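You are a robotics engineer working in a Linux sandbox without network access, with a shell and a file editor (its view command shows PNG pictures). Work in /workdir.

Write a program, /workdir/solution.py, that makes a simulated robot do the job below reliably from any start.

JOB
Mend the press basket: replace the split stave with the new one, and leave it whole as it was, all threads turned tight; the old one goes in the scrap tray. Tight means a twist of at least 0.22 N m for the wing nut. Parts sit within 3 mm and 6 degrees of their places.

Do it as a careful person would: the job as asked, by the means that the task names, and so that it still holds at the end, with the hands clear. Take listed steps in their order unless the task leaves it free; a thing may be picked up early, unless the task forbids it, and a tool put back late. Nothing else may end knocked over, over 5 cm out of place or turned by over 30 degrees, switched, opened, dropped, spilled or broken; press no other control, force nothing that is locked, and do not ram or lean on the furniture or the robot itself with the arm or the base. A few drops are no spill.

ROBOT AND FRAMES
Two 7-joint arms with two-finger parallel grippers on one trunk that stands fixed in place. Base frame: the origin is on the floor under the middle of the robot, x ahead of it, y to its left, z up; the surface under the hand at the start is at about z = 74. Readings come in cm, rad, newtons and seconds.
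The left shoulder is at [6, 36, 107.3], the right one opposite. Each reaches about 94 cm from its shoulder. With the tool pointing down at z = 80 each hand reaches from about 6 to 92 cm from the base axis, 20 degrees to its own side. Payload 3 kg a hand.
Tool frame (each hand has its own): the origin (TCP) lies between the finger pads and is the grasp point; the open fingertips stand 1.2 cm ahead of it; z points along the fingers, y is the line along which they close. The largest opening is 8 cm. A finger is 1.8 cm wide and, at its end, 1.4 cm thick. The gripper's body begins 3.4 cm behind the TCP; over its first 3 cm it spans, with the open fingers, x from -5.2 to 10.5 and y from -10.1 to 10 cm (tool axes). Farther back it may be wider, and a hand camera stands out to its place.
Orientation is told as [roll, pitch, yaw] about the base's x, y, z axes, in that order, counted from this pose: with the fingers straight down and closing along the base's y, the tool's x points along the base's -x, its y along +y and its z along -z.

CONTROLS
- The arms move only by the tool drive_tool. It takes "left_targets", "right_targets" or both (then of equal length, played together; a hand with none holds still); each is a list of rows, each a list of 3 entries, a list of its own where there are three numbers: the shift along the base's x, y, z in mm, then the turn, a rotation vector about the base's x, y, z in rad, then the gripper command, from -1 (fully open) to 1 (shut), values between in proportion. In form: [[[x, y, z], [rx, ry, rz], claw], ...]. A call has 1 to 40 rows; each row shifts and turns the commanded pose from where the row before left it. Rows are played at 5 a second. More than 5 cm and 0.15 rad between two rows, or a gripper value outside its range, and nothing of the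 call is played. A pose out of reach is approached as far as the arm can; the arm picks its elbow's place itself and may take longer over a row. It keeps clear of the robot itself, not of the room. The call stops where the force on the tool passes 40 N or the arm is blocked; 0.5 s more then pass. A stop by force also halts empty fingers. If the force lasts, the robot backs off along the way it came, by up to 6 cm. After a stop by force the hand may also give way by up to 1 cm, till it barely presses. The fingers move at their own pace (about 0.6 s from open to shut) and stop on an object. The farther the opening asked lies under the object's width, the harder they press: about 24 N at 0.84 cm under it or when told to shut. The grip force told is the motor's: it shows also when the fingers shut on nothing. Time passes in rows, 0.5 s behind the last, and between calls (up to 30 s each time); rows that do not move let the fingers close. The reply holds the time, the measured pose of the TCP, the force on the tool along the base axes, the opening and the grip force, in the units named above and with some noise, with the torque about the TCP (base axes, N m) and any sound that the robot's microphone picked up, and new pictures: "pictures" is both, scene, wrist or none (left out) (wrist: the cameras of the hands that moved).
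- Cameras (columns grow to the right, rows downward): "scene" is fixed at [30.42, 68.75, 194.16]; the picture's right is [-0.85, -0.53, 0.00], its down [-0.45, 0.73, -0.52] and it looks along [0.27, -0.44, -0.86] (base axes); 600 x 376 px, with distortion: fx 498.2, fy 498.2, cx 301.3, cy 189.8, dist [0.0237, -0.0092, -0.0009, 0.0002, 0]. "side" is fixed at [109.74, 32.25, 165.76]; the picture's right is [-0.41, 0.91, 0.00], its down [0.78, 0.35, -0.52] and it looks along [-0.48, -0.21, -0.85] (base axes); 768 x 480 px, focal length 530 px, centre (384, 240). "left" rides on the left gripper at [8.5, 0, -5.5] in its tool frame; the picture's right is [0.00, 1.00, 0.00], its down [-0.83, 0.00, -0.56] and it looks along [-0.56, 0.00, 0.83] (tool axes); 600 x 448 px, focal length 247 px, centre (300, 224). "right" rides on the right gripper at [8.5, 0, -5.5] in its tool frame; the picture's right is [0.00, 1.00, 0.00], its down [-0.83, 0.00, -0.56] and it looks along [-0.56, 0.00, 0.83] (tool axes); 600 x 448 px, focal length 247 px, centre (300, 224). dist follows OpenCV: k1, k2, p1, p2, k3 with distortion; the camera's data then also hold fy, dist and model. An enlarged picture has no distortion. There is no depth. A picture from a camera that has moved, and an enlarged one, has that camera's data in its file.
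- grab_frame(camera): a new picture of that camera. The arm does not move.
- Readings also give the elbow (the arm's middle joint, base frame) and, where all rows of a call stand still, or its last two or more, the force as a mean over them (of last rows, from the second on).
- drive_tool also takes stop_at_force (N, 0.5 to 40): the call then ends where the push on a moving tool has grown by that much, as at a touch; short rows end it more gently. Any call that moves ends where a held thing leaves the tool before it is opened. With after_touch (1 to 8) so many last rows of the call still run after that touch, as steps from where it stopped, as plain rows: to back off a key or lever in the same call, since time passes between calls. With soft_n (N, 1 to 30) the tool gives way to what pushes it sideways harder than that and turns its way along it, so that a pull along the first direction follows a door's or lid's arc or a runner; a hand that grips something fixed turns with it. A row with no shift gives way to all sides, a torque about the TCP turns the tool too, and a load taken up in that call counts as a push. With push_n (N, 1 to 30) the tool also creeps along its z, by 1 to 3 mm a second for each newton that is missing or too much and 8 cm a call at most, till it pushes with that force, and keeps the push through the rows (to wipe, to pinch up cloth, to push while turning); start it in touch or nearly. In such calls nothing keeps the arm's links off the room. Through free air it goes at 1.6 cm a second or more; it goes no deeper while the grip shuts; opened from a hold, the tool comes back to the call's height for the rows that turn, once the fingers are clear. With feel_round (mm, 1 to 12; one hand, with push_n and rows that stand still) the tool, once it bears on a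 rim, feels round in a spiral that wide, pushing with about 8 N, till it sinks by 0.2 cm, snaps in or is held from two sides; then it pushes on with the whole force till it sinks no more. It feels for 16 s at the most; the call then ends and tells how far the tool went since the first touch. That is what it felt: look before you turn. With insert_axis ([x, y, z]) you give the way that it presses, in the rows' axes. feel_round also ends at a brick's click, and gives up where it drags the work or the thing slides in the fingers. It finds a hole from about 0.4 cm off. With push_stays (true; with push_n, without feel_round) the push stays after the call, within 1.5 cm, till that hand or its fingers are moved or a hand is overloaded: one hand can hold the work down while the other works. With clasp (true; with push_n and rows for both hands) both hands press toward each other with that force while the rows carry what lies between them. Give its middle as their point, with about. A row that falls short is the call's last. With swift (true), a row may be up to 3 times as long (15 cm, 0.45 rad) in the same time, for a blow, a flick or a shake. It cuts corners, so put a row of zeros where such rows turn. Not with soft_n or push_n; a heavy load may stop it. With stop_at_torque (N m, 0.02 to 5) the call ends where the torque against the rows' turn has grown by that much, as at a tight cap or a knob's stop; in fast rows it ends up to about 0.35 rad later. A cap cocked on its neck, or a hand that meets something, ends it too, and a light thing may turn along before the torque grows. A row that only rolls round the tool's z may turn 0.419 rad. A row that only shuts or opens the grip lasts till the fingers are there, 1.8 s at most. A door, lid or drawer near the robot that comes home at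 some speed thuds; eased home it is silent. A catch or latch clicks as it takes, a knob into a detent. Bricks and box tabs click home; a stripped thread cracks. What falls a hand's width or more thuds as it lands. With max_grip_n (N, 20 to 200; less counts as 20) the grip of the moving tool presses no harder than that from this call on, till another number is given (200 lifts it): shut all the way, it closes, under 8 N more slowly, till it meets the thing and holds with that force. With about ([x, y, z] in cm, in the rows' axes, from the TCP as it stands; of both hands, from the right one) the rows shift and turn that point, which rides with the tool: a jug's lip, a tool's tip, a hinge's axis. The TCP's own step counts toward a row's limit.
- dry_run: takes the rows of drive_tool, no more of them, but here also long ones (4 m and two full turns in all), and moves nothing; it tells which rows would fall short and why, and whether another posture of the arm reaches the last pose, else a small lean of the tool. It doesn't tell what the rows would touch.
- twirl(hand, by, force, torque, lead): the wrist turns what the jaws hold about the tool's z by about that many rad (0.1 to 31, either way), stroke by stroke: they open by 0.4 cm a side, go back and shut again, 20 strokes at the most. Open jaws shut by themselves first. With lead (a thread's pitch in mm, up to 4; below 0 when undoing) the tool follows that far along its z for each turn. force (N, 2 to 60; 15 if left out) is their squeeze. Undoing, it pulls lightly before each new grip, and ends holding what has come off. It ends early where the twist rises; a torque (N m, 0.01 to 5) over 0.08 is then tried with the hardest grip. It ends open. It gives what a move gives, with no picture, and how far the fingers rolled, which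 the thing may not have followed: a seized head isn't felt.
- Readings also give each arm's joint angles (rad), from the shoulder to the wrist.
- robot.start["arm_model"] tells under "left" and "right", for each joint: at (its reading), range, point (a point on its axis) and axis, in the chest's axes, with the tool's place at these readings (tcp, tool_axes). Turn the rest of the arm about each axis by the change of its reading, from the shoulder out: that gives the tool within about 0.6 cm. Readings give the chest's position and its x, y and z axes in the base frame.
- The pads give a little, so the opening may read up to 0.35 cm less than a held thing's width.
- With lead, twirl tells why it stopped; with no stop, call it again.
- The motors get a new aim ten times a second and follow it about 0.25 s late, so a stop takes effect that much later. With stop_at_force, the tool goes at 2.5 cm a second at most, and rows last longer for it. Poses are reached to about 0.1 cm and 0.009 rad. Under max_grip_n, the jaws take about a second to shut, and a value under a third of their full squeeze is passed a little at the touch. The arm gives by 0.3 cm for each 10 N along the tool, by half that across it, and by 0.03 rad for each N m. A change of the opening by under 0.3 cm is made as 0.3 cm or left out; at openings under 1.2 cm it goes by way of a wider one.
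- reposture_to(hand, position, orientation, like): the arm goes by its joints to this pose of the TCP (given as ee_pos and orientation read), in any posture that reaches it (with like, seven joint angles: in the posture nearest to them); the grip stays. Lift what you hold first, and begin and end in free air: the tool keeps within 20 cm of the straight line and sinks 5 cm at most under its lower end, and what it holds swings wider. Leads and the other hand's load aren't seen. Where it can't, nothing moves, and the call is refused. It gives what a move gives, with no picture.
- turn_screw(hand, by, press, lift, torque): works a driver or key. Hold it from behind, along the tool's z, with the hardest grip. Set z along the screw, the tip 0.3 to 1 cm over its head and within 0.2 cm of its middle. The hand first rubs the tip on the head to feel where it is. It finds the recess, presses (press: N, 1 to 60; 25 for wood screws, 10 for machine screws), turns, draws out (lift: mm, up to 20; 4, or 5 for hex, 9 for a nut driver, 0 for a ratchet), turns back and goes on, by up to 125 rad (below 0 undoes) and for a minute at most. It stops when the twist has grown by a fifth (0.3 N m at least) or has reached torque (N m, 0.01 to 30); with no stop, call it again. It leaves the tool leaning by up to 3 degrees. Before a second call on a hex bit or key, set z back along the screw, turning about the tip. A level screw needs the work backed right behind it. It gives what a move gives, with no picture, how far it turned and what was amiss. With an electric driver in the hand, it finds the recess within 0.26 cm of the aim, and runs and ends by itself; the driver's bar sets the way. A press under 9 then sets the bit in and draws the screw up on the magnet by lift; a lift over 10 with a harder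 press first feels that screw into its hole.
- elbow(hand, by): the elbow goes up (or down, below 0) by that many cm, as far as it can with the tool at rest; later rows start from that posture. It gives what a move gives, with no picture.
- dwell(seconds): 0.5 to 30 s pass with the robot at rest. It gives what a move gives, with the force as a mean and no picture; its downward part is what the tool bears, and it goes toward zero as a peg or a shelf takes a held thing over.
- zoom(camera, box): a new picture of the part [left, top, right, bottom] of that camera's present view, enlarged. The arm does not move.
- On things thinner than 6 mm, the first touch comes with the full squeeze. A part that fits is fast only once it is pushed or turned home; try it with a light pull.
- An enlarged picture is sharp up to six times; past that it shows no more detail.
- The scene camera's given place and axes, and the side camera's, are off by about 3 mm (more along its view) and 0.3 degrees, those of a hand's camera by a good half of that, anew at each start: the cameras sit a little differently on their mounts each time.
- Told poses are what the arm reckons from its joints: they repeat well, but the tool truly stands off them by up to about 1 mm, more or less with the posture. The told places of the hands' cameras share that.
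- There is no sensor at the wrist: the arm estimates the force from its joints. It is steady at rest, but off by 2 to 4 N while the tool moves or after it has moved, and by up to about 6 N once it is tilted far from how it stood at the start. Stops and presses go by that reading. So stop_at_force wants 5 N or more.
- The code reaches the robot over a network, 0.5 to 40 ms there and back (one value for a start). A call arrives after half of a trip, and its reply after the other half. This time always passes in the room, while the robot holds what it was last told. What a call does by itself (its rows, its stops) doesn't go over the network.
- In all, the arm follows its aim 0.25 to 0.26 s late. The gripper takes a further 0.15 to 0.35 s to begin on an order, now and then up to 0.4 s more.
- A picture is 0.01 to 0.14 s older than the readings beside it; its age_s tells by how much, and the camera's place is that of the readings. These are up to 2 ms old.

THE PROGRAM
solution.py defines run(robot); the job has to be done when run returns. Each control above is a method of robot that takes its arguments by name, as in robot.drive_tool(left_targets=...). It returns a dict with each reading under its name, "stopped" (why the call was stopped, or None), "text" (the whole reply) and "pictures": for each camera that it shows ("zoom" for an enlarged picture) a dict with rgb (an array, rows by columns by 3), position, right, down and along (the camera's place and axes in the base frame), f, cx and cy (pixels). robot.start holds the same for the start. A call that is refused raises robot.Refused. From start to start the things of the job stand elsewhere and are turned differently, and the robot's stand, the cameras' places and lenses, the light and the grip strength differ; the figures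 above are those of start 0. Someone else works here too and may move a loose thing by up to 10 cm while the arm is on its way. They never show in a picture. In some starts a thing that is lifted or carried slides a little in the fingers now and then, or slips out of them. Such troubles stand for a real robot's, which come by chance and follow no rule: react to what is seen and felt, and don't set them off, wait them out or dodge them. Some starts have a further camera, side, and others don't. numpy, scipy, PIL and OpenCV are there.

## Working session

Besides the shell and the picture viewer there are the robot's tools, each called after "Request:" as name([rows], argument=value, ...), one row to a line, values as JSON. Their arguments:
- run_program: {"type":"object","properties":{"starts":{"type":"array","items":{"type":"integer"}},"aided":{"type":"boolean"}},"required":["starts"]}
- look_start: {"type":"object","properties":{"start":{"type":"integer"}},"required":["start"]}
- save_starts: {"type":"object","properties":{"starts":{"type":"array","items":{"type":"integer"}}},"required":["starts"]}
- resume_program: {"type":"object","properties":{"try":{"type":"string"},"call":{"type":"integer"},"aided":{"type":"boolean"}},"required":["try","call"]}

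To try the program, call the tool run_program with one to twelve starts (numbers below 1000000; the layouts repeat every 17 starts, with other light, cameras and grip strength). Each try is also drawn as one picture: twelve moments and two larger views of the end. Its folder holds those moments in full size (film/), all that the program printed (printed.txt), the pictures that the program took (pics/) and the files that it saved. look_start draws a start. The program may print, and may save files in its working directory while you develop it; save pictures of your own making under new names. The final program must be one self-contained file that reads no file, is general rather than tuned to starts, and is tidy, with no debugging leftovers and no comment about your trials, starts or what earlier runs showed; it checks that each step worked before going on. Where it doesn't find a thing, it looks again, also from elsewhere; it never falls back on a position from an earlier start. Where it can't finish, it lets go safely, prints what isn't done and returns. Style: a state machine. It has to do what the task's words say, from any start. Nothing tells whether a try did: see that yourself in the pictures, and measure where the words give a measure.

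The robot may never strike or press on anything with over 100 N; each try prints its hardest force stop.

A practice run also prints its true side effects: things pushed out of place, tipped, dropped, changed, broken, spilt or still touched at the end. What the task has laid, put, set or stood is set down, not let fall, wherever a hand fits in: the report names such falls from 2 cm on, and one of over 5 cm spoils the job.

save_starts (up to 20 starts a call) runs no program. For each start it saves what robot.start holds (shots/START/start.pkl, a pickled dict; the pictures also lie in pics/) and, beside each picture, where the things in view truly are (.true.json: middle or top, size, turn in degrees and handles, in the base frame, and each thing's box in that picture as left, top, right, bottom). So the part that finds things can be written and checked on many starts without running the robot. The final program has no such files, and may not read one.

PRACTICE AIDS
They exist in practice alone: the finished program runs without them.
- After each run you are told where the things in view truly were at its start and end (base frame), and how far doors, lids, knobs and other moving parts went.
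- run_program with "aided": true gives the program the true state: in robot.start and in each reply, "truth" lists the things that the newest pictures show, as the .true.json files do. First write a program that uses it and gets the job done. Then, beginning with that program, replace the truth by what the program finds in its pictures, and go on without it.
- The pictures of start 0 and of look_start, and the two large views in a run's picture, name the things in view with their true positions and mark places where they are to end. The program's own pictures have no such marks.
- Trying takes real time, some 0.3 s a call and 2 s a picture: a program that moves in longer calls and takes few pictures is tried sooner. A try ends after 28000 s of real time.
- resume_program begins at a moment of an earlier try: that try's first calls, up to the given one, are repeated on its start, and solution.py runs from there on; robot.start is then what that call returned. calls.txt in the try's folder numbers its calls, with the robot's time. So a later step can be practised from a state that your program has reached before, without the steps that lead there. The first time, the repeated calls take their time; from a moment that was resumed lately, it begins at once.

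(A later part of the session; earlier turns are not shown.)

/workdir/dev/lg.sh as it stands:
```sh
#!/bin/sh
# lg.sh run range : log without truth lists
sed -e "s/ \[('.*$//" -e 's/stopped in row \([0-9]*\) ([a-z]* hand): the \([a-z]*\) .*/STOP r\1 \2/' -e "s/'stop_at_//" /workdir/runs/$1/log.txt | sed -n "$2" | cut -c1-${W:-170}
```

```bash
cd /workdir && W=190 dev/lg.sh 020_start139 '485,660p'
```

```text
#277 look still_there f 780 []
      fit_shape still_there [54.04, -18.03, 74.01] yaw 89.8 tilt 0.3 sup 0.99 n 201  0.0s
      fit_shape still_there [54.04, -18.03, 74.01] yaw 89.8 tilt 0.4 sup 0.98 n 201  0.0s
      -> still_there True  0.1s
#278 l t 614.5 [54.09, -17.99, 80.21] [0.001, -0.005, 3.133] F [-0.4, 0.5, 0.5] T -0.19 w 5.71 q [0.4, 1.0, 0.6, -2.0]   
#279 l t 616.8 [54.05, -18.04, 75.78] [0.001, -0.005, 3.133] F [-1.2, 0.6, 2.0] T -0.24 w 5.71 q [0.4, 1.1, 0.5, -2.0] {force': 9}  
#280 l t 618.6 [54.05, -18.04, 75.77] [0.001, -0.005, 3.133] F [-1.2, 0.6, 2.0] T -0.24 w 4.11 q [0.4, 1.1, 0.5, -2.0]   
#281 l t 620.5 [54.14, -17.98, 78.39] [0.001, -0.005, 3.133] F [-0.5, -0.1, 0.0] T -0.06 w 4.11 q [0.4, 1.0, 0.5, -2.0] {force': 12}  
#282 l t 621.5 [54.1, -17.99, 80.35] [0.001, -0.005, 3.133] F [-0.5, -0.5, 0.6] T -0.08 w 4.11 q [0.4, 1.0, 0.6, -2.0]   
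#283 look check_hold f 573 []
      fit_about refit [54.07, -18.1, 78.61] yaw 90.0 tilt 0.8 sup 0.92 n 184  0.0s
      -> check_hold True ([-0.02, 0.11, 1.74], [-0.004, -0.01, 1.563]) 0.1s
#284 l t 623.1 [59.2, -11.2, 90.61] [0.002, 0.0, 3.107] F [-1.8, -0.8, 0.5] T -0.03 w 3.13 q [0.2, 0.8, 0.6, -2.2]  STOP r6 held
!! perch_nut the wing nut slipped out of the fingers
== recover
#285 l t 624.9 [59.24, -11.14, 91.51] [0.002, 0.0, 3.107] F [-0.6, -0.1, 0.5] T -0.17 w 4.73 q [0.2, 0.8, 0.6, -2.2]   
== perch_nut
== pick_up wing nut
== search_loose wing nut
#286 l t 631.4 [51.99, 24.08, 116.03] [0.004, 0.099, -0.002] F [-0.2, -0.1, 2.3] T -0.12 w 8.01 q [-0.1, -0.2, 0.3, 0.2]   
#287 look survey_views f 247 []
#288 r t 634.7 [52.07, -23.99, 116.02] [-0.002, 0.099, -0.004] F [1.1, -0.1, -1.5] T -0.01 w 8.01 q [0.2, -0.2, 0.1, 0.2]   
#289 look survey_views f 247 []
      likely_poses leads [[0.56; [45.8, -12.87, 74.02] yaw 100.8 tilt 0.0]; [0.41; [46.73, -14.73, 74.02] yaw 137.5 tilt 0.0]; [0.63; [45.43, -14.36, 74.92] yaw 128.3 tilt 90.0]; [0.33; [45.
      likely_poses leads [[0.16; [58.52, 5.69, 85.44] yaw 64.2 tilt 0.0]; [0.13; [59.46, 7.56, 85.44] yaw 73.3 tilt 0.0]; [0.14; [59.84, 6.92, 86.34] yaw -75.8 tilt 90.0]; [0.11; [58.89, 4.7
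      fit_about leads [44.96, -13.88, 75.11] yaw 112.6 tilt 92.9 sup 0.90 n 387  0.0s
      fit_about leads [44.95, -13.88, 75.16] yaw 112.7 tilt 94.9 sup 0.90 n 386  0.0s
      fit_about leads [45.41, -13.35, 76.75] yaw 107.5 tilt 164.7 sup 0.51 n 311  0.0s
      fit_about leads [45.68, -12.6, 73.81] yaw 106.4 tilt 16.3 sup 0.58 n 382  0.0s
      fit_about leads [45.58, -11.59, 75.2] yaw 42.5 tilt 103.2 sup 0.51 n 301  0.0s
      fit_about leads [46.96, -14.39, 74.64] yaw 150.6 tilt 19.8 sup 0.51 n 383  0.0s
      likely_poses leads [[0.56; [74.43, 12.34, 74.02] yaw 9.2 tilt 0.0]; [0.56; [61.98, 13.27, 74.02] yaw 55.0 tilt 0.0]; [0.79; [44.91, -14.02, 74.92] yaw 110.0 tilt 90.0]; [0.58; [74.06, 
      likely_poses leads [[0.53; [64.12, 12.22, 85.44] yaw 36.7 tilt 0.0]; [0.51; [66.3, 3.51, 85.44] yaw 137.5 tilt 0.0]; [0.6; [66.96, 2.8, 86.34] yaw -176.7 tilt 90.0]; [0.52; [64.66, 10.
      fit_about leads [44.95, -13.86, 75.11] yaw 112.2 tilt 92.9 sup 0.91 n 387  0.0s
      fit_about leads [44.95, -13.84, 75.22] yaw 112.2 tilt 96.7 sup 0.91 n 373  0.0s
      fit_about leads [72.04, 7.99, 75.32] yaw -96.5 tilt 113.2 sup 0.09 n 298  0.0s
      fit_about leads [66.93, 2.88, 86.11] yaw -176.0 tilt 93.4 sup 0.10 n 368  0.0s
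      fit_about leads [75.17, -17.32, 76.0] yaw 98.7 tilt 172.0 sup 0.09 n 330  0.0s
      fit_about leads [73.94, 14.01, 75.46] yaw 27.9 tilt 98.8 sup 0.09 n 378  0.0s
== inspect wing nut
#290 r t 641.7 [27.57, -58.18, 112.1] [0.004, 0.0, -0.796] F [0.6, 2.1, 0.7] T -0.11 w 8.01 q [-0.4, -0.9, -0.4, 0.3]   
#291 l t 644.8 [46.05, -13.42, 94.98] [-0.003, 0.004, -0.89] F [-1.1, 0.5, 2.2] T -0.1 w 8.01 q [0.3, 0.5, 0.6, 0.2]   
#292 look inspect f 656 []
#293 l t 646.6 [46.09, -13.38, 95.07] [-0.006, -0.004, -2.187] F [-0.7, 1.3, 1.9] T -0.02 w 8.01 q [0.2, 0.6, 0.8, -1.0]   
#294 look turned_views f 656 []
#295 l t 648.7 [46.05, -13.41, 94.99] [0.005, 0.007, 0.11] F [0.8, -0.4, 1.0] T -0.14 w 8.01 q [0.5, 0.4, 0.4, 1.1]   
#296 look turned_views f 656 []
      likely_poses leads [[0.73; [46.07, -13.43, 74.02] yaw 110.0 tilt 0.0]; [0.5; [47.31, -14.98, 74.02] yaw 146.7 tilt 0.0]; [0.75; [45.45, -14.5, 74.92] yaw 128.3 tilt 90.0]; [0.33; [47.7
      fit_about leads [45.04, -13.94, 74.9] yaw 112.7 tilt 90.0 sup 0.84 n 470  0.0s
      fit_about leads [45.33, -13.34, 74.55] yaw 115.7 tilt 26.6 sup 0.31 n 571  0.0s
      fit_about leads [45.04, -13.94, 74.9] yaw 112.7 tilt 90.3 sup 0.84 n 472  0.0s
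      fit_about leads [45.48, -14.03, 75.49] yaw 120.1 tilt 149.9 sup 0.33 n 525  0.0s
      fit_about leads [46.88, -14.65, 73.87] yaw 158.5 tilt 4.6 sup 0.21 n 596  0.0s
      fit_about leads [45.86, -12.19, 74.9] yaw 100.0 tilt 168.9 sup 0.28 n 499  0.0s
      likely_poses leads [[0.66; [45.75, -13.74, 74.02] yaw 64.2 tilt 0.0]; [0.58; [45.75, -11.87, 74.02] yaw 100.8 tilt 0.0]; [0.94; [44.94, -13.84, 74.92] yaw 110.0 tilt 90.0]; [0.65; [45.
      fit_about leads [45.04, -13.94, 74.9] yaw 112.7 tilt 89.9 sup 0.84 n 463  0.0s
      fit_about leads [45.04, -13.94, 74.9] yaw 112.7 tilt 90.0 sup 0.84 n 463  0.0s
      fit_about leads [45.92, -13.93, 73.4] yaw 70.5 tilt 15.2 sup 0.28 n 540  0.0s
      fit_about leads [45.89, -13.93, 75.37] yaw 11.7 tilt 96.2 sup 0.19 n 527  0.0s
      fit_about leads [46.91, -14.61, 75.67] yaw 151.3 tilt 161.0 sup 0.29 n 478  0.0s
      fit_about leads [45.36, -12.53, 75.84] yaw 93.2 tilt 175.4 sup 0.22 n 532  0.0s
      fit_any_way inspect [45.04, -13.94, 74.9] yaw -67.3 tilt 90.0 sup 0.83 n 463  1.3s
#297 l t 657.8 [27.64, 58.21, 112.01] [0.003, -0.002, 0.801] F [-1.0, -1.8, 0.6] T -0.14 w 8.01 q [-0.3, -0.9, -0.4, 0.3]   
#298 r t 662.7 [46.25, -13.58, 81.15] [-0.003, -0.002, -0.005] F [1.4, 0.7, 0.5] T 0.15 w 0.0 q [0.3, 0.3, 0.2, 0.6]   
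#299 r t 665.8 [46.17, -13.49, 76.95] [-0.003, -0.002, 0.002] F [-0.3, 1.7, 1.9] T 0.06 w 0.0 q [0.4, 0.4, 0.1, 0.7] {force': 6} STOP r13 force
#300 r t 666.6 [46.17, -13.49, 76.94] [-0.003, -0.002, 0.003] F [-1.6, 1.0, 6.5] T 0.07 w 0.0 q [0.4, 0.4, 0.1, 0.7]   
#301 r t 670.3 [54.07, -13.38, 76.92] [-0.003, 0.0, 0.003] F [-1.7, 2.3, 5.5] T -0.03 w 0.0 q [0.3, 0.5, 0.1, 0.6] {force': 10}  
!! choose_grip no hand could get at the wing nut
!! pick_up no hand could get at the wing nut
!! perch_nut no hand could get at the wing nut
== recover
#302 r t 671.6 [54.13, -13.44, 81.13] [-0.003, -0.002, 0.002] F [0.6, 1.7, -0.8] T -0.11 w 0.0 q [0.3, 0.4, 0.1, 0.5]   
== perch_nut
== pick_up wing nut
== search_loose wing nut
#303 r t 675.3 [52.06, -24.06, 115.78] [0.005, 0.1, 0.002] F [0.1, 2.1, 1.3] T -0.05 w 7.96 q [0.1, -0.2, 0.1, 0.2]   
#304 look survey_views f 247 []
#305 l t 678.7 [51.97, 23.96, 116.02] [0.005, 0.103, 0.0] F [-2.7, -0.7, 1.1] T 0.03 w 8.01 q [0.2, -0.2, 0.0, 0.2]   
#306 look survey_views f 247 []
      likely_poses leads [[0.74; [53.59, -12.6, 74.02] yaw 100.8 tilt 0.0]; [0.5; [54.21, -14.46, 74.02] yaw 110.0 tilt 0.0]; [0.77; [53.34, -14.26, 74.92] yaw 128.3 tilt 90.0]; [0.42; [54.1
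      likely_poses leads [[0.15; [58.21, 4.44, 85.44] yaw 73.3 tilt 0.0]; [0.13; [59.14, 6.31, 85.44] yaw 64.2 tilt 0.0]; [0.13; [59.84, 6.92, 86.34] yaw -75.8 tilt 90.0]; [0.09; [58.56, 3.9
      fit_about leads [52.91, -13.74, 75.05] yaw 111.8 tilt 89.6 sup 0.91 n 396  0.0s
      fit_about leads [52.91, -13.77, 75.03] yaw 112.2 tilt 88.7 sup 0.92 n 368  0.0s
      fit_about leads [53.71, -12.18, 74.08] yaw 84.3 tilt 16.2 sup 0.56 n 409  0.0s
      fit_about leads [54.56, -14.01, 76.13] yaw 130.1 tilt 173.8 sup 0.59 n 324  0.0s
      fit_about leads [53.49, -12.63, 76.31] yaw 71.4 tilt 161.8 sup 0.59 n 294  0.0s
      fit_about leads [53.66, -13.51, 74.59] yaw 123.5 tilt 16.3 sup 0.53 n 432  0.0s
      likely_poses leads [[0.64; [74.12, -11.35, 74.02] yaw 82.5 tilt 0.0]; [0.64; [53.9, -13.53, 74.02] yaw 155.8 tilt 0.0]; [0.78; [52.82, -13.6, 74.92] yaw 110.0 tilt 90.0]; [0.57; [71.92
      likely_poses leads [[0.55; [65.68, 9.74, 85.44] yaw 165.0 tilt 0.0]; [0.53; [64.12, 12.22, 85.44] yaw 36.7 tilt 0.0]; [0.62; [66.96, 2.8, 86.34] yaw -176.7 tilt 90.0]; [0.56; [63.32, 1
      fit_about leads [52.9, -13.73, 75.0] yaw 111.1 tilt 86.2 sup 0.92 n 357  0.0s
      fit_about leads [52.89, -13.75, 75.06] yaw 111.9 tilt 89.2 sup 0.91 n 367  0.0s
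      fit_about leads [74.13, -11.42, 74.16] yaw 83.8 tilt 3.9 sup 0.09 n 411  0.0s
      fit_about leads [53.03, -13.64, 75.0] yaw 137.3 tilt 43.0 sup 0.65 n 410  0.0s
      fit_about leads [66.76, 2.91, 85.88] yaw -179.6 tilt 87.2 sup 0.11 n 369  0.0s
      fit_about leads [54.55, -14.13, 76.33] yaw 140.3 tilt 167.3 sup 0.55 n 352  0.0s
== inspect wing nut
#307 r t 688.3 [27.66, -58.23, 112.02] [0.0, 0.0, -0.803] F [0.8, 2.5, -0.4] T -0.01 w 7.96 q [-0.4, -0.8, -0.3, 0.3]   
#308 l t 691.4 [54.07, -13.32, 94.96] [-0.005, 0.0, -0.799] F [-3.3, 0.1, 0.6] T -0.24 w 8.01 q [0.6, 0.6, 0.3, 0.1]   
#309 look inspect f 652 []
#310 l t 693.2 [54.05, -13.3, 94.94] [-0.003, -0.007, -2.096] F [2.3, -1.9, 2.0] T -0.07 w 8.01 q [0.4, 0.6, 0.5, -1.1]   
#311 look turned_views f 654 []
#312 l t 695.3 [54.06, -13.29, 94.95] [-0.002, 0.004, 0.204] F [-2.5, 0.9, 0.0] T -0.05 w 8.01 q [0.7, 0.6, 0.1, 1.0]   
#313 look turned_views f 654 []
      likely_poses leads [[0.81; [54.01, -13.62, 74.02] yaw 119.2 tilt 0.0]; [0.54; [53.7, -11.75, 74.02] yaw 91.7 tilt 0.0]; [0.9; [53.4, -14.38, 74.92] yaw 128.3 tilt 90.0]; [0.5; [54.19, 
      fit_about leads [52.97, -13.8, 74.86] yaw 112.3 tilt 90.2 sup 0.92 n 472  0.0s
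      fit_about leads [52.97, -13.8, 74.86] yaw 112.4 tilt 90.1 sup 0.92 n 476  0.0s
      fit_about leads [53.24, -13.16, 74.55] yaw 121.5 tilt 27.7 sup 0.29 n 565  0.0s
      fit_about leads [53.47, -13.92, 75.36] yaw 119.5 tilt 152.4 sup 0.30 n 524  0.0s
      fit_about leads [53.76, -12.27, 74.88] yaw 74.8 tilt 164.5 sup 0.23 n 524  0.0s
      fit_about leads [53.74, -12.32, 73.56] yaw 82.0 tilt 7.9 sup 0.28 n 594  0.0s
      likely_poses leads [[0.63; [53.7, -13.62, 74.02] yaw 82.5 tilt 0.0]; [0.55; [54.01, -11.75, 74.02] yaw 45.8 tilt 0.0]; [0.94; [52.88, -13.72, 74.92] yaw 110.0 tilt 90.0]; [0.57; [56.34
      fit_about leads [52.97, -13.8, 74.87] yaw 112.3 tilt 90.2 sup 0.92 n 472  0.0s
      fit_about leads [52.97, -13.8, 74.87] yaw 112.3 tilt 90.2 sup 0.92 n 475  0.0s
      fit_about leads [53.62, -13.4, 75.4] yaw 66.9 tilt 174.3 sup 0.27 n 498  0.0s
      fit_about leads [53.75, -13.54, 74.14] yaw 88.4 tilt 8.0 sup 0.24 n 633  0.0s
      fit_about leads [55.32, -15.17, 75.24] yaw -174.6 tilt 106.7 sup 0.28 n 461  0.0s
      fit_about leads [53.8, -12.15, 75.03] yaw 60.9 tilt 164.7 sup 0.28 n 461  0.0s
      fit_any_way inspect [52.97, -13.8, 74.86] yaw 112.3 tilt 90.2 sup 0.92 n 473  1.1s
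      -> choose_grip [left; grip([-0.23, 0.79, 1.7] yaw -75.7 tilt 120.0 w4.2 usual False)]  0.0s
#314 l t 704.0 [54.52, -13.05, 80.31] [0.04, -0.527, -2.773] F [-2.7, -0.5, 2.3] T -0.19 w 8.01 q [0.2, 1.1, 0.7, -2.0]   
#315 l t 705.3 [54.52, -13.05, 80.31] [0.04, -0.527, -2.773] F [-2.6, -0.5, 2.3] T -0.17 w 5.7 q [0.2, 1.1, 0.7, -2.0]   
#316 l t 707.6 [54.53, -13.15, 76.13] [0.04, -0.527, -2.773] F [0.2, 0.9, 0.5] T 0.0 w 5.7 q [0.2, 1.2, 0.7, -2.0] {force': 9}  
#317 l t 709.8 [54.58, -13.12, 75.61] [0.038, -0.527, -2.773] F [0.4, 2.1, 2.2] T 0.08 w 5.7 q [0.2, 1.2, 0.7, -2.0] {force': 6} STOP r8 force
#318 l t 711.8 [54.56, -13.1, 75.67] [0.038, -0.527, -2.773] F [0.3, 1.5, 1.2] T 0.01 w 4.01 q [0.2, 1.2, 0.7, -2.0]   
#319 l t 713.7 [54.52, -13.04, 78.23] [0.038, -0.526, -2.773] F [-1.3, -1.0, 1.0] T -0.25 w 4.01 q [0.2, 1.1, 0.7, -2.0] {force': 12}  
#320 l t 714.6 [54.55, -13.05, 80.22] [0.038, -0.527, -2.771] F [-1.4, -0.6, 1.2] T -0.1 w 4.01 q [0.2, 1.1, 0.7, -2.0]   
#321 look check_hold f 591 []
      fit_about refit [52.96, -13.78, 79.48] yaw 111.3 tilt 91.0 sup 0.89 n 184  0.0s
      -> check_hold True ([-1.13, 0.05, 1.52], [-0.957, -0.752, 1.662]) 0.1s
== park
      -> free_spot [56.0, -9.0, 74.02] yaw 0.0 tilt 0.0  0.0s
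      -> choose_place [55.87, -9.08, 74.25] yaw 120.0 tilt 15.0  0.1s
#322 l t 719.8 [55.74, -9.28, 80.11] [-0.07, 0.806, -2.389] F [-0.8, 1.7, 0.9] T -0.21 w 4.01 q [0.7, 0.9, 0.3, -0.8]   
#323 look check_hold f 594 []
      fit_about refit [55.84, -9.08, 78.34] yaw 120.5 tilt 15.1 sup 0.83 n 166  0.0s
      -> check_hold True ([-1.13, 0.02, 1.38], [-0.96, -0.746, 1.657]) 0.0s
#324 l t 720.5 [55.72, -9.28, 80.09] [-0.082, 0.81, -2.405] F [-0.5, 1.7, 0.9] T -0.28 w 4.01 q [0.7, 0.9, 0.3, -0.8]   
#325 l t 722.5 [55.73, -9.34, 76.87] [-0.082, 0.81, -2.405] F [-1.4, 1.9, -0.1] T -0.08 w 4.01 q [0.7, 1.0, 0.3, -0.8] {force': 8}  
#326 l t 724.2 [55.68, -9.32, 76.01] [-0.082, 0.811, -2.405] F [-0.6, 2.7, 2.8] T -0.23 w 4.01 q [0.7, 1.0, 0.3, -0.8] {force': 6} STOP r6 force
      -> lower -0.01  0.0s
#327 l t 726.1 [55.92, -9.53, 80.48] [-0.082, 0.81, -2.407] F [1.1, 1.6, 1.7] T -0.03 w 5.63 q [0.7, 0.9, 0.3, -0.8]   
== pick_up wing nut
      -> choose_grip [left; grip([0.0, 0.0, 1.7] yaw -90.0 tilt 180.0 w4.2 usual True)]  0.2s
#328 l t 730.1 [55.79, -9.05, 80.29] [0.003, 0.0, -2.618] F [-1.4, 0.1, 1.0] T -0.14 w 5.63 q [0.3, 0.8, 0.5, -1.6]   
#329 look still_there f 793 []
      fit_shape still_there [55.66, -9.15, 74.02] yaw 119.8 tilt 0.2 sup 1.00 n 201  0.0s
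      fit_shape still_there [55.66, -9.15, 74.02] yaw 119.8 tilt 0.3 sup 0.99 n 201  0.0s
      -> still_there True  0.1s
#330 l t 731.1 [55.7, -9.2, 80.33] [0.003, 0.0, -2.618] F [-1.3, 0.4, 0.7] T -0.1 w 5.63 q [0.3, 0.8, 0.5, -1.6]   
#331 l t 733.6 [55.62, -9.21, 75.67] [0.003, 0.0, -2.62] F [-2.6, -1.3, 1.9] T -0.16 w 5.63 q [0.3, 0.9, 0.5, -1.5] {force': 9}  
#332 l t 736.0 [55.7, -9.14, 75.68] [0.004, -0.005, -2.62] F [-3.1, -1.9, 1.8] T -0.26 w 4.11 q [0.3, 0.9, 0.5, -1.6]   
#333 l t 738.0 [55.73, -9.19, 78.27] [0.004, -0.005, -2.62] F [0.6, 1.6, -0.1] T 0.05 w 4.11 q [0.3, 0.9, 0.5, -1.6] {force': 12}  
#334 l t 738.9 [55.7, -9.18, 80.23] [0.002, -0.005, -2.62] F [-0.5, 0.2, 0.4] T -0.03 w 4.11 q [0.3, 0.8, 0.5, -1.6]   
#335 look check_hold f 568 []
      fit_about refit [55.7, -9.25, 78.55] yaw 119.9 tilt 0.3 sup 0.91 n 184  0.0s
      -> check_hold True ([-0.03, 0.06, 1.68], [0.004, -0.002, 1.57]) 0.1s
#336 l t 740.3 [58.01, -7.54, 90.52] [-0.002, -0.007, -2.756] F [-1.9, -0.3, 0.9] T -0.14 w 0.0 q [0.2, 0.7, 0.6, -1.8]  STOP r5 held
!! perch_nut the wing nut slipped out of the fingers
== recover
#337 l t 741.2 [57.96, -7.53, 91.5] [-0.002, -0.007, -2.756] F [-0.9, -0.8, 1.9] T -0.14 w 0.0 q [0.2, 0.7, 0.6, -1.8]   
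== perch_nut
== pick_up wing nut
== search_loose wing nut
#338 l t 747.5 [51.9, 24.03, 115.95] [0.0, 0.096, 0.001] F [-1.1, 0.7, 1.5] T -0.19 w 7.99 q [-0.2, -0.2, 0.4, 0.2]   
#339 look survey_views f 247 []
#340 r t 750.7 [51.93, -23.99, 115.9] [0.004, 0.099, 0.003] F [0.7, 0.5, 0.4] T -0.09 w 7.96 q [0.1, -0.2, 0.1, 0.2]   
#341 look survey_views f 247 []
      likely_poses leads [[0.6; [51.15, -5.43, 74.02] yaw 137.5 tilt 0.0]; [0.38; [49.59, -4.18, 74.02] yaw 146.7 tilt 0.0]; [0.53; [52.26, -5.34, 74.92] yaw -75.8 tilt 90.0]; [0.35; [49.3, 
      likely_poses leads [[0.13; [58.21, 4.44, 85.44] yaw 73.3 tilt 0.0]; [0.12; [59.14, 6.62, 85.44] yaw 64.2 tilt 0.0]; [0.13; [59.84, 6.92, 86.34] yaw -75.8 tilt 90.0]; [0.11; [57.5, 4.43
      fit_about leads [50.84, -5.07, 76.5] yaw 141.5 tilt 176.5 sup 0.77 n 372  0.0s
      fit_about leads [50.98, -5.72, 74.47] yaw 141.9 tilt 18.9 sup 0.62 n 394  0.0s
      fit_about leads [51.8, -5.43, 75.31] yaw -68.3 tilt 121.4 sup 0.60 n 348  0.0s
      fit_about leads [51.95, -5.54, 74.96] yaw -75.5 tilt 99.7 sup 0.51 n 352  0.0s
      fit_about leads [50.04, -4.05, 74.19] yaw 152.0 tilt 15.9 sup 0.46 n 393  0.0s
      fit_about leads [49.22, -4.05, 75.52] yaw 109.3 tilt 91.6 sup 0.42 n 379  0.0s
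      likely_poses leads [[0.58; [50.84, -5.12, 74.02] yaw 137.5 tilt 0.0]; [0.55; [62.04, 14.18, 74.02] yaw 91.7 tilt 0.0]; [0.65; [52.02, -3.61, 74.92] yaw -30.0 tilt 90.0]; [0.64; [73.01,
```

```bash
cd /workdir && W=190 dev/lg.sh 020_start143 '300,345p'
```

```text
      -> measure_stave [0.89; 0.01]  0.0s
      best_fit measure_on_basket [66.31, 6.67, 75.04] yaw 51.3 tilt 0.1 sup 0.96 n 88  0.0s
      -> measure_stave [0.96; 0.02]  0.0s
      best_fit measure_on_basket [67.65, 9.97, 75.05] yaw 86.8 tilt 0.1 sup 0.95 n 95  0.0s
      -> measure_stave [0.95; 0.03]  0.0s
      best_fit measure_on_basket [66.78, 13.45, 75.04] yaw 122.2 tilt 0.1 sup 0.91 n 74  0.0s
      -> measure_stave [0.91; 0.01]  0.0s
      best_fit measure_on_basket [64.04, 15.76, 75.04] yaw 158.4 tilt 0.2 sup 0.98 n 83  0.0s
      -> measure_stave [0.98; 0.03]  0.0s
== seat_hoop
== pick_up hoop
      -> choose_grip [left; grip([0.0, 5.8, 1.45] yaw -0.0 tilt 180.0 w2.3 usual True)]  0.1s
#182 r t 397.5 [27.58, -58.3, 111.98] [-0.002, 0.005, -0.798] F [1.2, -0.1, -1.0] T -0.09 w 2.79 q [-0.4, -0.8, -0.3, 0.2]   
#183 l t 401.5 [58.98, 44.04, 83.78] [0.002, 0.004, -1.046] F [0.2, -0.6, 0.7] T 0.12 w 3.87 q [0.3, 0.4, -0.4, -1.4]   
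#184 look still_there f 284 []
      fit_shape still_there [64.04, 47.02, 74.04] yaw 119.9 tilt 0.2 sup 0.95 n 429  0.0s
      fit_shape still_there [64.04, 47.02, 74.04] yaw 119.9 tilt 0.2 sup 0.95 n 430  0.0s
      -> still_there True  0.1s
#185 l t 402.8 [59.03, 44.16, 83.8] [0.002, -0.005, -1.045] F [1.1, 0.2, 0.7] T 0.13 w 4.47 q [0.2, 0.4, -0.4, -1.4]   
#186 l t 406.6 [58.98, 44.14, 76.85] [0.002, -0.005, -1.045] F [1.1, 0.2, 1.4] T 0.01 w 4.47 q [0.2, 0.6, -0.3, -1.5] {force': 9} STOP r16 force
!! pick_up the fingers met something on the way to the hoop
!! seat_hoop the fingers met something on the way to the hoop
== recover
#187 l t 407.9 [58.96, 44.15, 81.27] [0.002, -0.005, -1.047] F [1.1, -0.7, 0.9] T 0.06 w 4.47 q [0.2, 0.4, -0.3, -1.4]   
== seat_hoop
== pick_up hoop
      -> choose_grip [left; grip([-3.41, 4.69, 1.45] yaw 36.0 tilt 180.0 w2.3 usual True)]  0.1s
#188 l t 410.8 [61.64, 41.75, 83.68] [-0.005, -0.006, -0.426] F [0.9, 0.2, 1.1] T 0.12 w 4.47 q [0.3, 0.4, -0.4, -0.8]   
#189 look still_there f 281 []
      fit_shape still_there [64.12, 47.02, 74.04] yaw 120.7 tilt 0.4 sup 0.05 n 483  0.0s
      -> still_there False  0.1s
== search_loose hoop
#190 l t 414.4 [52.02, 23.97, 116.08] [0.002, 0.099, 0.0] F [1.0, -0.2, 1.0] T 0.08 w 7.97 q [0.5, -0.2, -0.3, 0.3]   
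#191 look survey_views f 247 []
#192 r t 418.2 [51.97, -23.91, 116.01] [0.0, 0.103, 0.0] F [1.3, -0.8, -0.3] T 0.0 w 8.0 q [0.1, -0.2, 0.2, 0.2]   
#193 look survey_views f 247 []
      likely_poses leads [[0.9; [55.04, 46.42, 74.04] yaw 122.7 tilt 0.0]; [0.19; [59.84, 14.62, 74.04] yaw 25.6 tilt 0.0]; [0.61; [54.82, 46.33, 76.09] yaw 112.3 tilt 17.2]; [0.23; [59.29, 
      likely_poses leads [[0.13; [56.46, 12.78, 85.43] yaw 112.4 tilt 0.0]; [0.12; [57.06, 3.78, 85.43] yaw 153.3 tilt 0.0]; [0.18; [55.06, 14.69, 87.49] yaw 61.2 tilt 17.2]; [0.13; [56.24, 
      fit_about leads [54.77, 46.31, 73.78] yaw 120.8 tilt 0.7 sup 0.93 n 496  0.0s
      fit_about leads [54.41, 45.9, 75.95] yaw 113.9 tilt 15.1 sup 0.42 n 536  0.0s
      fit_about leads [55.01, 46.56, 74.42] yaw 58.7 tilt 16.5 sup 0.41 n 497  0.0s
      fit_about leads [54.37, 45.9, 76.01] yaw -26.2 tilt 56.7 sup 0.42 n 504  0.0s
      fit_about leads [54.61, 37.73, 82.71] yaw 69.0 tilt 61.2 sup 0.26 n 285  0.0s
      fit_about leads [53.35, 43.45, 77.64] yaw -11.4 tilt 30.6 sup 0.39 n 450  0.0s
      likely_poses leads [[0.83; [55.04, 46.42, 74.04] yaw 122.7 tilt 0.0]; [0.73; [67.64, 8.62, 74.04] yaw 86.9 tilt 0.0]; [0.79; [54.24, 45.1, 76.09] yaw 122.5 tilt 17.2]; [0.75; [66.67, 9
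      likely_poses leads [[0.64; [62.46, 10.38, 85.43] yaw 86.9 tilt 0.0]; [0.53; [57.06, 13.98, 85.43] yaw 117.5 tilt 0.0]; [0.61; [60.43, 10.37, 87.49] yaw 91.8 tilt 17.2]; [0.5; [59.85, 3
```

```bash
cd /workdir && for d in runs/01[5-9]_start* runs/020_start*; do [ -f $d/log.txt ] || continue; n=$(grep -c "slipped" $d/printed.txt); [ "$n" -gt 0 ] || continue; b=$(grep -m1 "pick_out\|-> pick_out" $d/log.txt | cut -c1-10); echo "== $d"; grep -B3 "^!! [a-z_]* the .* slipped" $d/log.txt | grep "^#[0-9]* [lr] t\|^!!" | sed -e "s/ \[('.*$//" | awk '/^#/{l=$0} /^!!/{if(l!=""){print substr(l,1,60), $2,$4,$5}; l=""}'; done
```

```text
== runs/015_start34
#143 l t 326.9 [56.0, 15.07, 94.56] [0.007, -0.004, -0.677]  scrap_stave split stave
#186 l t 426.8 [62.26, 36.5, 92.42] [0.0, 0.009, -1.524] F [ pick_up new stave
#324 l t 715.3 [73.43, 33.4, 94.65] [-0.005, -0.004, -3.085] perch_nut wing nut
== runs/015_start35
#64 l t 144.2 [32.11, 10.72, 94.42] [-0.005, -0.002, -0.262] park wing nut
#170 r t 376.6 [31.14, -3.16, 94.5] [0.0, 0.004, 0.567] F [1 scrap_stave split stave
== runs/015_start36
#125 l t 282.8 [68.34, -2.3, 94.56] [-0.012, -0.009, -0.257] park wing nut
#180 r t 394.4 [55.36, -0.73, 94.55] [0.003, 0.0, 2.052] F [ scrap_stave split stave
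#217 l t 485.4 [48.83, 36.13, 92.5] [0.002, 0.007, -1.735] F pick_up new stave
== runs/015_start37
#129 l t 290.5 [61.87, 16.71, 94.59] [-0.005, 0.003, -1.574] park hoop slipped
#170 r t 375.5 [53.66, 13.51, 94.6] [0.007, -0.003, 1.237] F scrap_stave split stave
#248 l t 529.5 [55.78, 19.89, 94.59] [0.005, 0.002, 3.067] F perch_nut wing nut
== runs/015_start38
#62 l t 147.1 [64.0, 37.0, 90.96] [0.004, 0.005, 0.525] F [0 park wing nut
#190 l t 408.1 [65.01, 14.7, 94.7] [0.002, -0.007, -1.319] F set_new_stave new stave
#261 l t 534.0 [66.18, 36.0, 94.63] [-0.002, -0.01, -0.794]  perch_nut wing nut
== runs/015_start39
#117 l t 275.5 [54.02, 39.01, 81.51] [0.002, 0.011, 0.265] F park wing nut
#138 l t 317.8 [54.04, 39.45, 97.38] [0.073, -0.459, -1.709] park wing nut
#191 r t 415.0 [60.06, 10.54, 94.58] [0.008, 0.0, 0.786] F [ scrap_stave split stave
#276 r t 615.2 [60.01, 10.58, 94.59] [-0.002, -0.01, 1.037]  set_new_stave new stave
#389 l t 863.0 [59.69, 33.63, 94.62] [-0.003, -0.002, 0.08]  perch_nut wing nut
== runs/015_start40
#126 l t 291.4 [59.98, 13.91, 94.54] [-0.007, -0.004, 0.0] F park wing nut
#173 r t 379.6 [67.1, -0.18, 94.48] [0.005, -0.005, 1.07] F  scrap_stave split stave
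#191 l t 420.6 [69.3, 12.32, 78.13] [-0.066, 0.002, 0.857] F pick_up split stave
#233 l t 525.5 [66.11, 8.65, 94.63] [0.007, 0.0, -1.675] F [ set_new_stave new stave
== runs/015_start41
#142 r t 312.8 [48.56, 8.07, 94.45] [0.005, 0.003, 0.288] F  scrap_stave split stave
#218 l t 465.2 [57.06, 21.9, 94.49] [-0.011, -0.009, -1.462] seat_hoop hoop slipped
== runs/015_start43
#62 l t 141.2 [64.06, 18.82, 94.43] [-0.005, 0.0, 0.079] F [ park wing nut
== runs/015_start46
#64 l t 148.5 [36.73, 18.87, 94.63] [-0.005, -0.007, 0.529]  park wing nut
#166 r t 365.0 [40.35, -8.2, 94.52] [0.0, -0.002, 0.866] F [ scrap_stave split stave
#203 l t 445.0 [41.74, 25.77, 94.64] [-0.002, 0.003, -1.497] set_new_stave new stave
== runs/015_start49
#58 l t 134.4 [74.0, 22.04, 90.91] [0.0, 0.002, 0.52] F [-0. park wing nut
#166 r t 363.2 [41.6, 4.59, 94.5] [0.0, -0.007, 1.028] F [-0 scrap_stave split stave
#314 l t 660.4 [52.68, 25.67, 94.64] [-0.007, 0.0, 0.257] F  perch_nut wing nut
== runs/015_start50
#148 r t 341.4 [59.84, -13.45, 94.64] [-0.002, -0.002, 0.981 scrap_stave split stave
#189 l t 426.9 [59.21, 16.82, 94.63] [0.0, 0.001, -1.635] F  set_new_stave new stave
#321 l t 699.3 [62.0, 43.9, 80.09] [0.006, -0.005, -0.782] F pick_up hoop slipped
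#415 l t 899.5 [58.53, -13.31, 94.63] [0.0, -0.001, -1.025]  perch_nut wing nut
#436 r t 944.0 [72.86, -9.35, 90.63] [0.008, 0.016, -3.03] F perch_nut wing nut
== runs/016_start100
#227 l t 497.0 [73.29, 21.48, 90.67] [0.005, 0.002, -2.336]  perch_nut wing nut
== runs/016_start106
#90 l t 188.8 [68.05, 35.05, 90.46] [-0.007, -0.007, 0.569]  park wing nut
#166 l t 353.1 [66.79, 0.21, 90.42] [-0.005, -0.007, 0.082]  park wing nut
#710 l t 1286.1 [64.14, 37.01, 77.4] [0.0, -0.014, 0.249] F  pick_up wing nut
#836 l t 1528.0 [63.97, 36.91, 77.51] [0.012, -0.002, -1.7]  pick_up wing nut
#1088 l t 1977.0 [64.0, 37.06, 77.46] [0.002, 0.017, -2.103] pick_up wing nut
#1275 l t 2338.9 [63.96, 37.04, 77.81] [-0.004, 0.0, -1.766] pick_up wing nut
#1538 l t 2845.2 [63.97, 37.05, 79.86] [0.002, -0.002, -1.78 pick_up wing nut
== runs/016_start109
#113 l t 263.4 [49.06, -6.95, 79.66] [-0.008, -0.002, -0.267 park wing nut
== runs/018_start115
#186 r t 402.2 [58.02, -29.87, 78.07] [0.002, -0.003, 1.073] pick_up hoop slipped
#203 r t 454.3 [57.21, -33.4, 78.12] [-0.005, -0.002, 1.711] pick_up hoop slipped
== runs/019_start124
#456 l t 968.4 [56.98, 2.62, 90.49] [0.0, -0.007, -0.339] F  perch_nut wing nut
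#475 l t 1008.5 [48.2, 2.77, 79.01] [0.058, -0.53, -1.899] F pick_up wing nut
== runs/019_start128
#68 l t 149.1 [54.05, -14.04, 80.39] [-0.002, -0.005, -0.26] park wing nut
== runs/020_start139
#190 l t 418.3 [57.96, 52.07, 90.51] [0.0, -0.002, -1.587] F seat_hoop hoop slipped
#284 l t 623.1 [59.2, -11.2, 90.61] [0.002, 0.0, 3.107] F [- perch_nut wing nut
#336 l t 740.3 [58.01, -7.54, 90.52] [-0.002, -0.007, -2.756 perch_nut wing nut
== runs/020_start140
#187 l t 410.8 [64.95, 60.84, 78.24] [0.0, 0.0, -0.789] F [- pick_up hoop slipped
== runs/020_start141
#113 l t 270.9 [65.06, -8.57, 90.52] [-0.005, -0.005, 0.246] park wing nut
#223 l t 483.4 [55.07, -13.03, 80.31] [-0.002, -0.007, -0.25 pick_up wing nut
== runs/020_start142
#64 r t 152.2 [62.3, -24.45, 90.51] [0.002, 0.005, 2.369] F  park wing nut
```

```bash
cd /workdir && W=170 dev/lg.sh 020_start142 '78,175p' | grep -v "fit_about leads\|likely_poses"
```

```text
#59 r t 140.9 [70.16, -11.67, 87.93] [0.003, 0.002, 2.719] F [-0.4, -0.4, 1.5] T -0.28 w 4.1 q [-0.1, 0.7, 0.5, -2.1] {force': 15}  
      -> nut_comes_off False  0.0s
#60 r t 145.6 [70.1, -11.66, 87.88] [0.004, 0.0, -0.422] F [0.8, -1.3, 0.0] T 0.02 w 4.1 q [0.4, 0.6, -0.0, 0.8]   
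#61 r t 147.9 [70.15, -11.65, 87.88] [0.002, 0.002, 2.721] F [1.0, 0.2, 0.7] T -0.08 w 4.1 q [-0.1, 0.7, 0.5, -2.1]   
#62 r t 148.8 [70.16, -11.68, 88.09] [0.002, 0.002, 2.721] F [0.9, 0.1, -0.8] T -0.17 w 4.1 q [-0.1, 0.7, 0.5, -2.1]   
#63 r t 150.5 [70.16, -11.65, 89.42] [0.002, 0.002, 2.721] F [1.3, 0.8, -1.2] T -0.34 w 4.1 q [-0.1, 0.7, 0.5, -2.1] {force': 8}  
      -> nut_comes_off True  0.0s
== park_nut
== park
      -> free_spot [62.0, -25.0, 74.05] yaw 0.0 tilt 0.0  0.0s
      -> choose_place [62.0, -25.0, 74.05] yaw -135.0 tilt 0.0  0.1s
#64 r t 152.2 [62.3, -24.45, 90.51] [0.002, 0.005, 2.369] F [0.3, 0.1, 0.9] T -0.14 w 0.0 q [-0.3, 0.4, 0.5, -2.0]  STOP r5 held
!! park the wing nut slipped out of the fingers
!! park_nut the wing nut slipped out of the fingers
== recover
#65 r t 153.1 [62.29, -24.48, 91.53] [0.004, 0.005, 2.37] F [0.0, 0.2, -1.1] T -0.02 w 0.0 q [-0.3, 0.3, 0.5, -2.0]   
== park_nut
== pick_up wing nut
== search_loose wing nut
#66 r t 158.8 [52.04, -24.04, 115.97] [0.004, 0.099, 0.002] F [0.1, 0.8, -1.0] T -0.33 w 8.0 q [-0.4, -0.3, 0.6, 0.1]   
#67 look survey_views f 247 []
#68 l t 162.1 [51.99, 23.95, 115.95] [-0.002, 0.103, 0.0] F [-0.4, 0.5, 0.7] T -0.06 w 8.0 q [0.3, -0.2, -0.0, 0.2]   
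#69 look survey_views f 247 []
== inspect wing nut
#70 l t 168.5 [27.58, 58.32, 112.15] [0.0, -0.003, 0.801] F [-0.3, 0.6, 0.9] T 0.16 w 8.0 q [-0.3, -0.9, -0.4, 0.3]   
#71 r t 170.4 [59.51, -24.04, 95.08] [0.0, 0.003, 0.218] F [-0.3, -0.6, 0.1] T -0.15 w 8.0 q [-0.4, 0.2, 0.6, 0.1]   
#72 look inspect f 656 []
#73 r t 172.2 [59.54, -24.05, 95.1] [-0.003, 0.0, 1.521] F [0.2, 0.0, 0.1] T -0.17 w 8.0 q [-0.5, 0.2, 0.8, -1.2]   
#74 look turned_views f 659 []
#75 r t 174.3 [59.53, -24.04, 95.08] [-0.009, 0.002, -0.784] F [0.2, 0.4, 0.0] T -0.17 w 8.0 q [-0.2, 0.2, 0.5, 1.1]   
#76 look turned_views f 656 []
      fit_any_way inspect [59.41, -23.98, 76.54] yaw -147.3 tilt 179.8 sup 0.88 n 493  1.1s
      -> choose_grip [right; grip([-0.0, 0.0, 0.81] yaw -90.0 tilt 30.0 w4.2 usual False)]  0.1s
#77 r t 182.8 [59.49, -24.03, 80.15] [-0.009, 0.518, 2.135] F [0.3, 1.6, 0.9] T -0.21 w 8.0 q [-0.3, 0.6, 0.6, -0.8]   
#78 r t 184.1 [59.46, -23.99, 80.17] [0.002, 0.518, 2.149] F [-0.2, 1.2, 0.6] T -0.26 w 5.7 q [-0.3, 0.6, 0.6, -0.8]   
#79 r t 186.4 [59.45, -24.0, 75.94] [0.002, 0.518, 2.149] F [0.3, 0.9, -0.3] T -0.19 w 5.7 q [-0.2, 0.7, 0.5, -0.7] {force': 9}  
#80 r t 188.5 [59.45, -24.02, 75.5] [0.0, 0.518, 2.149] F [-0.6, 1.5, 0.4] T -0.08 w 5.7 q [-0.2, 0.7, 0.5, -0.7] {force': 6} STOP r8 force
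#81 r t 190.5 [59.45, -24.02, 75.53] [0.0, 0.518, 2.149] F [0.1, 1.3, 1.7] T -0.15 w 4.1 q [-0.2, 0.7, 0.5, -0.7]   
#82 r t 192.4 [59.44, -24.01, 78.12] [0.0, 0.518, 2.149] F [0.3, 1.0, -0.3] T -0.3 w 4.1 q [-0.2, 0.6, 0.5, -0.8] {force': 12}  
#83 r t 193.3 [59.47, -24.02, 80.18] [0.0, 0.518, 2.149] F [0.1, 1.3, -0.1] T -0.37 w 4.1 q [-0.2, 0.6, 0.5, -0.8]   
#84 look check_hold f 562 []
      fit_about refit [59.39, -23.98, 81.14] yaw -147.2 tilt 179.7 sup 0.94 n 139  0.0s
      -> check_hold True ([0.4, 0.04, -0.87], [-1.934, 1.921, -0.516]) 0.1s
== park
      -> free_spot [61.0, -24.0, 74.05] yaw 0.0 tilt 0.0  0.0s
      -> choose_place [61.22, -24.22, 76.23] yaw -135.0 tilt 150.0  0.1s
#85 r t 197.2 [60.95, -23.95, 79.31] [0.0, 0.002, 2.354] F [0.5, -0.3, -0.5] T -0.09 w 4.1 q [-0.4, 0.6, 0.6, -1.7]   
#86 look check_hold f 560 []
      fit_about refit [61.18, -24.23, 80.2] yaw -135.3 tilt 150.1 sup 0.95 n 139  0.0s
      -> check_hold True ([0.36, 0.04, -0.89], [-1.931, 1.923, -0.518]) 0.1s
#87 r t 198.0 [60.94, -23.96, 79.3] [0.0, 0.002, 2.363] F [0.1, -0.4, -0.1] T -0.2 w 4.1 q [-0.4, 0.6, 0.6, -1.7]   
#88 r t 199.9 [61.0, -23.89, 76.17] [0.0, 0.002, 2.363] F [0.6, -0.2, -0.4] T 0.12 w 4.1 q [-0.3, 0.7, 0.5, -1.7] {force': 8}  
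#89 r t 201.6 [61.03, -23.94, 75.35] [0.0, 0.002, 2.363] F [0.5, 0.5, -0.5] T -0.24 w 4.1 q [-0.3, 0.7, 0.5, -1.7] {force': 6} STOP r6 force
      -> lower 0.01  0.0s
#90 r t 203.6 [60.98, -23.96, 79.84] [0.0, 0.002, 2.363] F [0.3, 0.0, -0.7] T -0.22 w 5.7 q [-0.4, 0.6, 0.6, -1.7]   
== unscrew
#91 r t 210.1 [27.61, -58.2, 112.04] [-0.006, -0.002, -0.799] F [0.2, 0.0, 0.6] T -0.24 w 5.7 q [-1.4, -0.9, 0.4, -0.3]   
== calibrate
#92 l t 214.8 [72.5, -3.11, 94.96] [0.003, 0.0, -0.534] F [-0.6, 0.5, -1.4] T -0.06 w 8.0 q [0.5, 0.9, 0.1, 0.0]   
#93 look sight f 288 []
      fit_shape sight [74.49, -4.29, 73.95] yaw -119.0 tilt 0.0 sup 0.82 n 1176  0.1s
      fit_shape sight [74.49, -4.29, 73.94] yaw -119.0 tilt 0.0 sup 0.82 n 1176  0.1s
#94 l t 216.7 [72.6, -3.04, 95.02] [-0.002, 0.004, -1.836] F [-0.7, -1.4, -1.1] T -0.03 w 8.0 q [0.4, 0.9, 0.3, -1.2]   
#95 look turned_views f 280 []
#96 l t 218.8 [72.52, -3.12, 95.01] [-0.002, -0.005, 0.468] F [-1.1, 1.9, -0.1] T -0.06 w 8.0 q [0.6, 0.9, -0.1, 1.0]   
#97 look turned_views f 283 []
      fit_shape calibrate [74.39, -4.26, 74.01] yaw -119.0 tilt 0.0 sup 0.83 n 3472 [-0.0074, -0.1493, -0.1261, -0.0049, -0.0003, 0.0002] 0.2s
#98 l t 223.6 [78.63, 3.37, 90.97] [-0.007, -0.002, -2.079] F [-2.1, 0.9, 1.4] T -0.12 w 8.0 q [0.3, 1.1, 0.3, -1.6]   
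```

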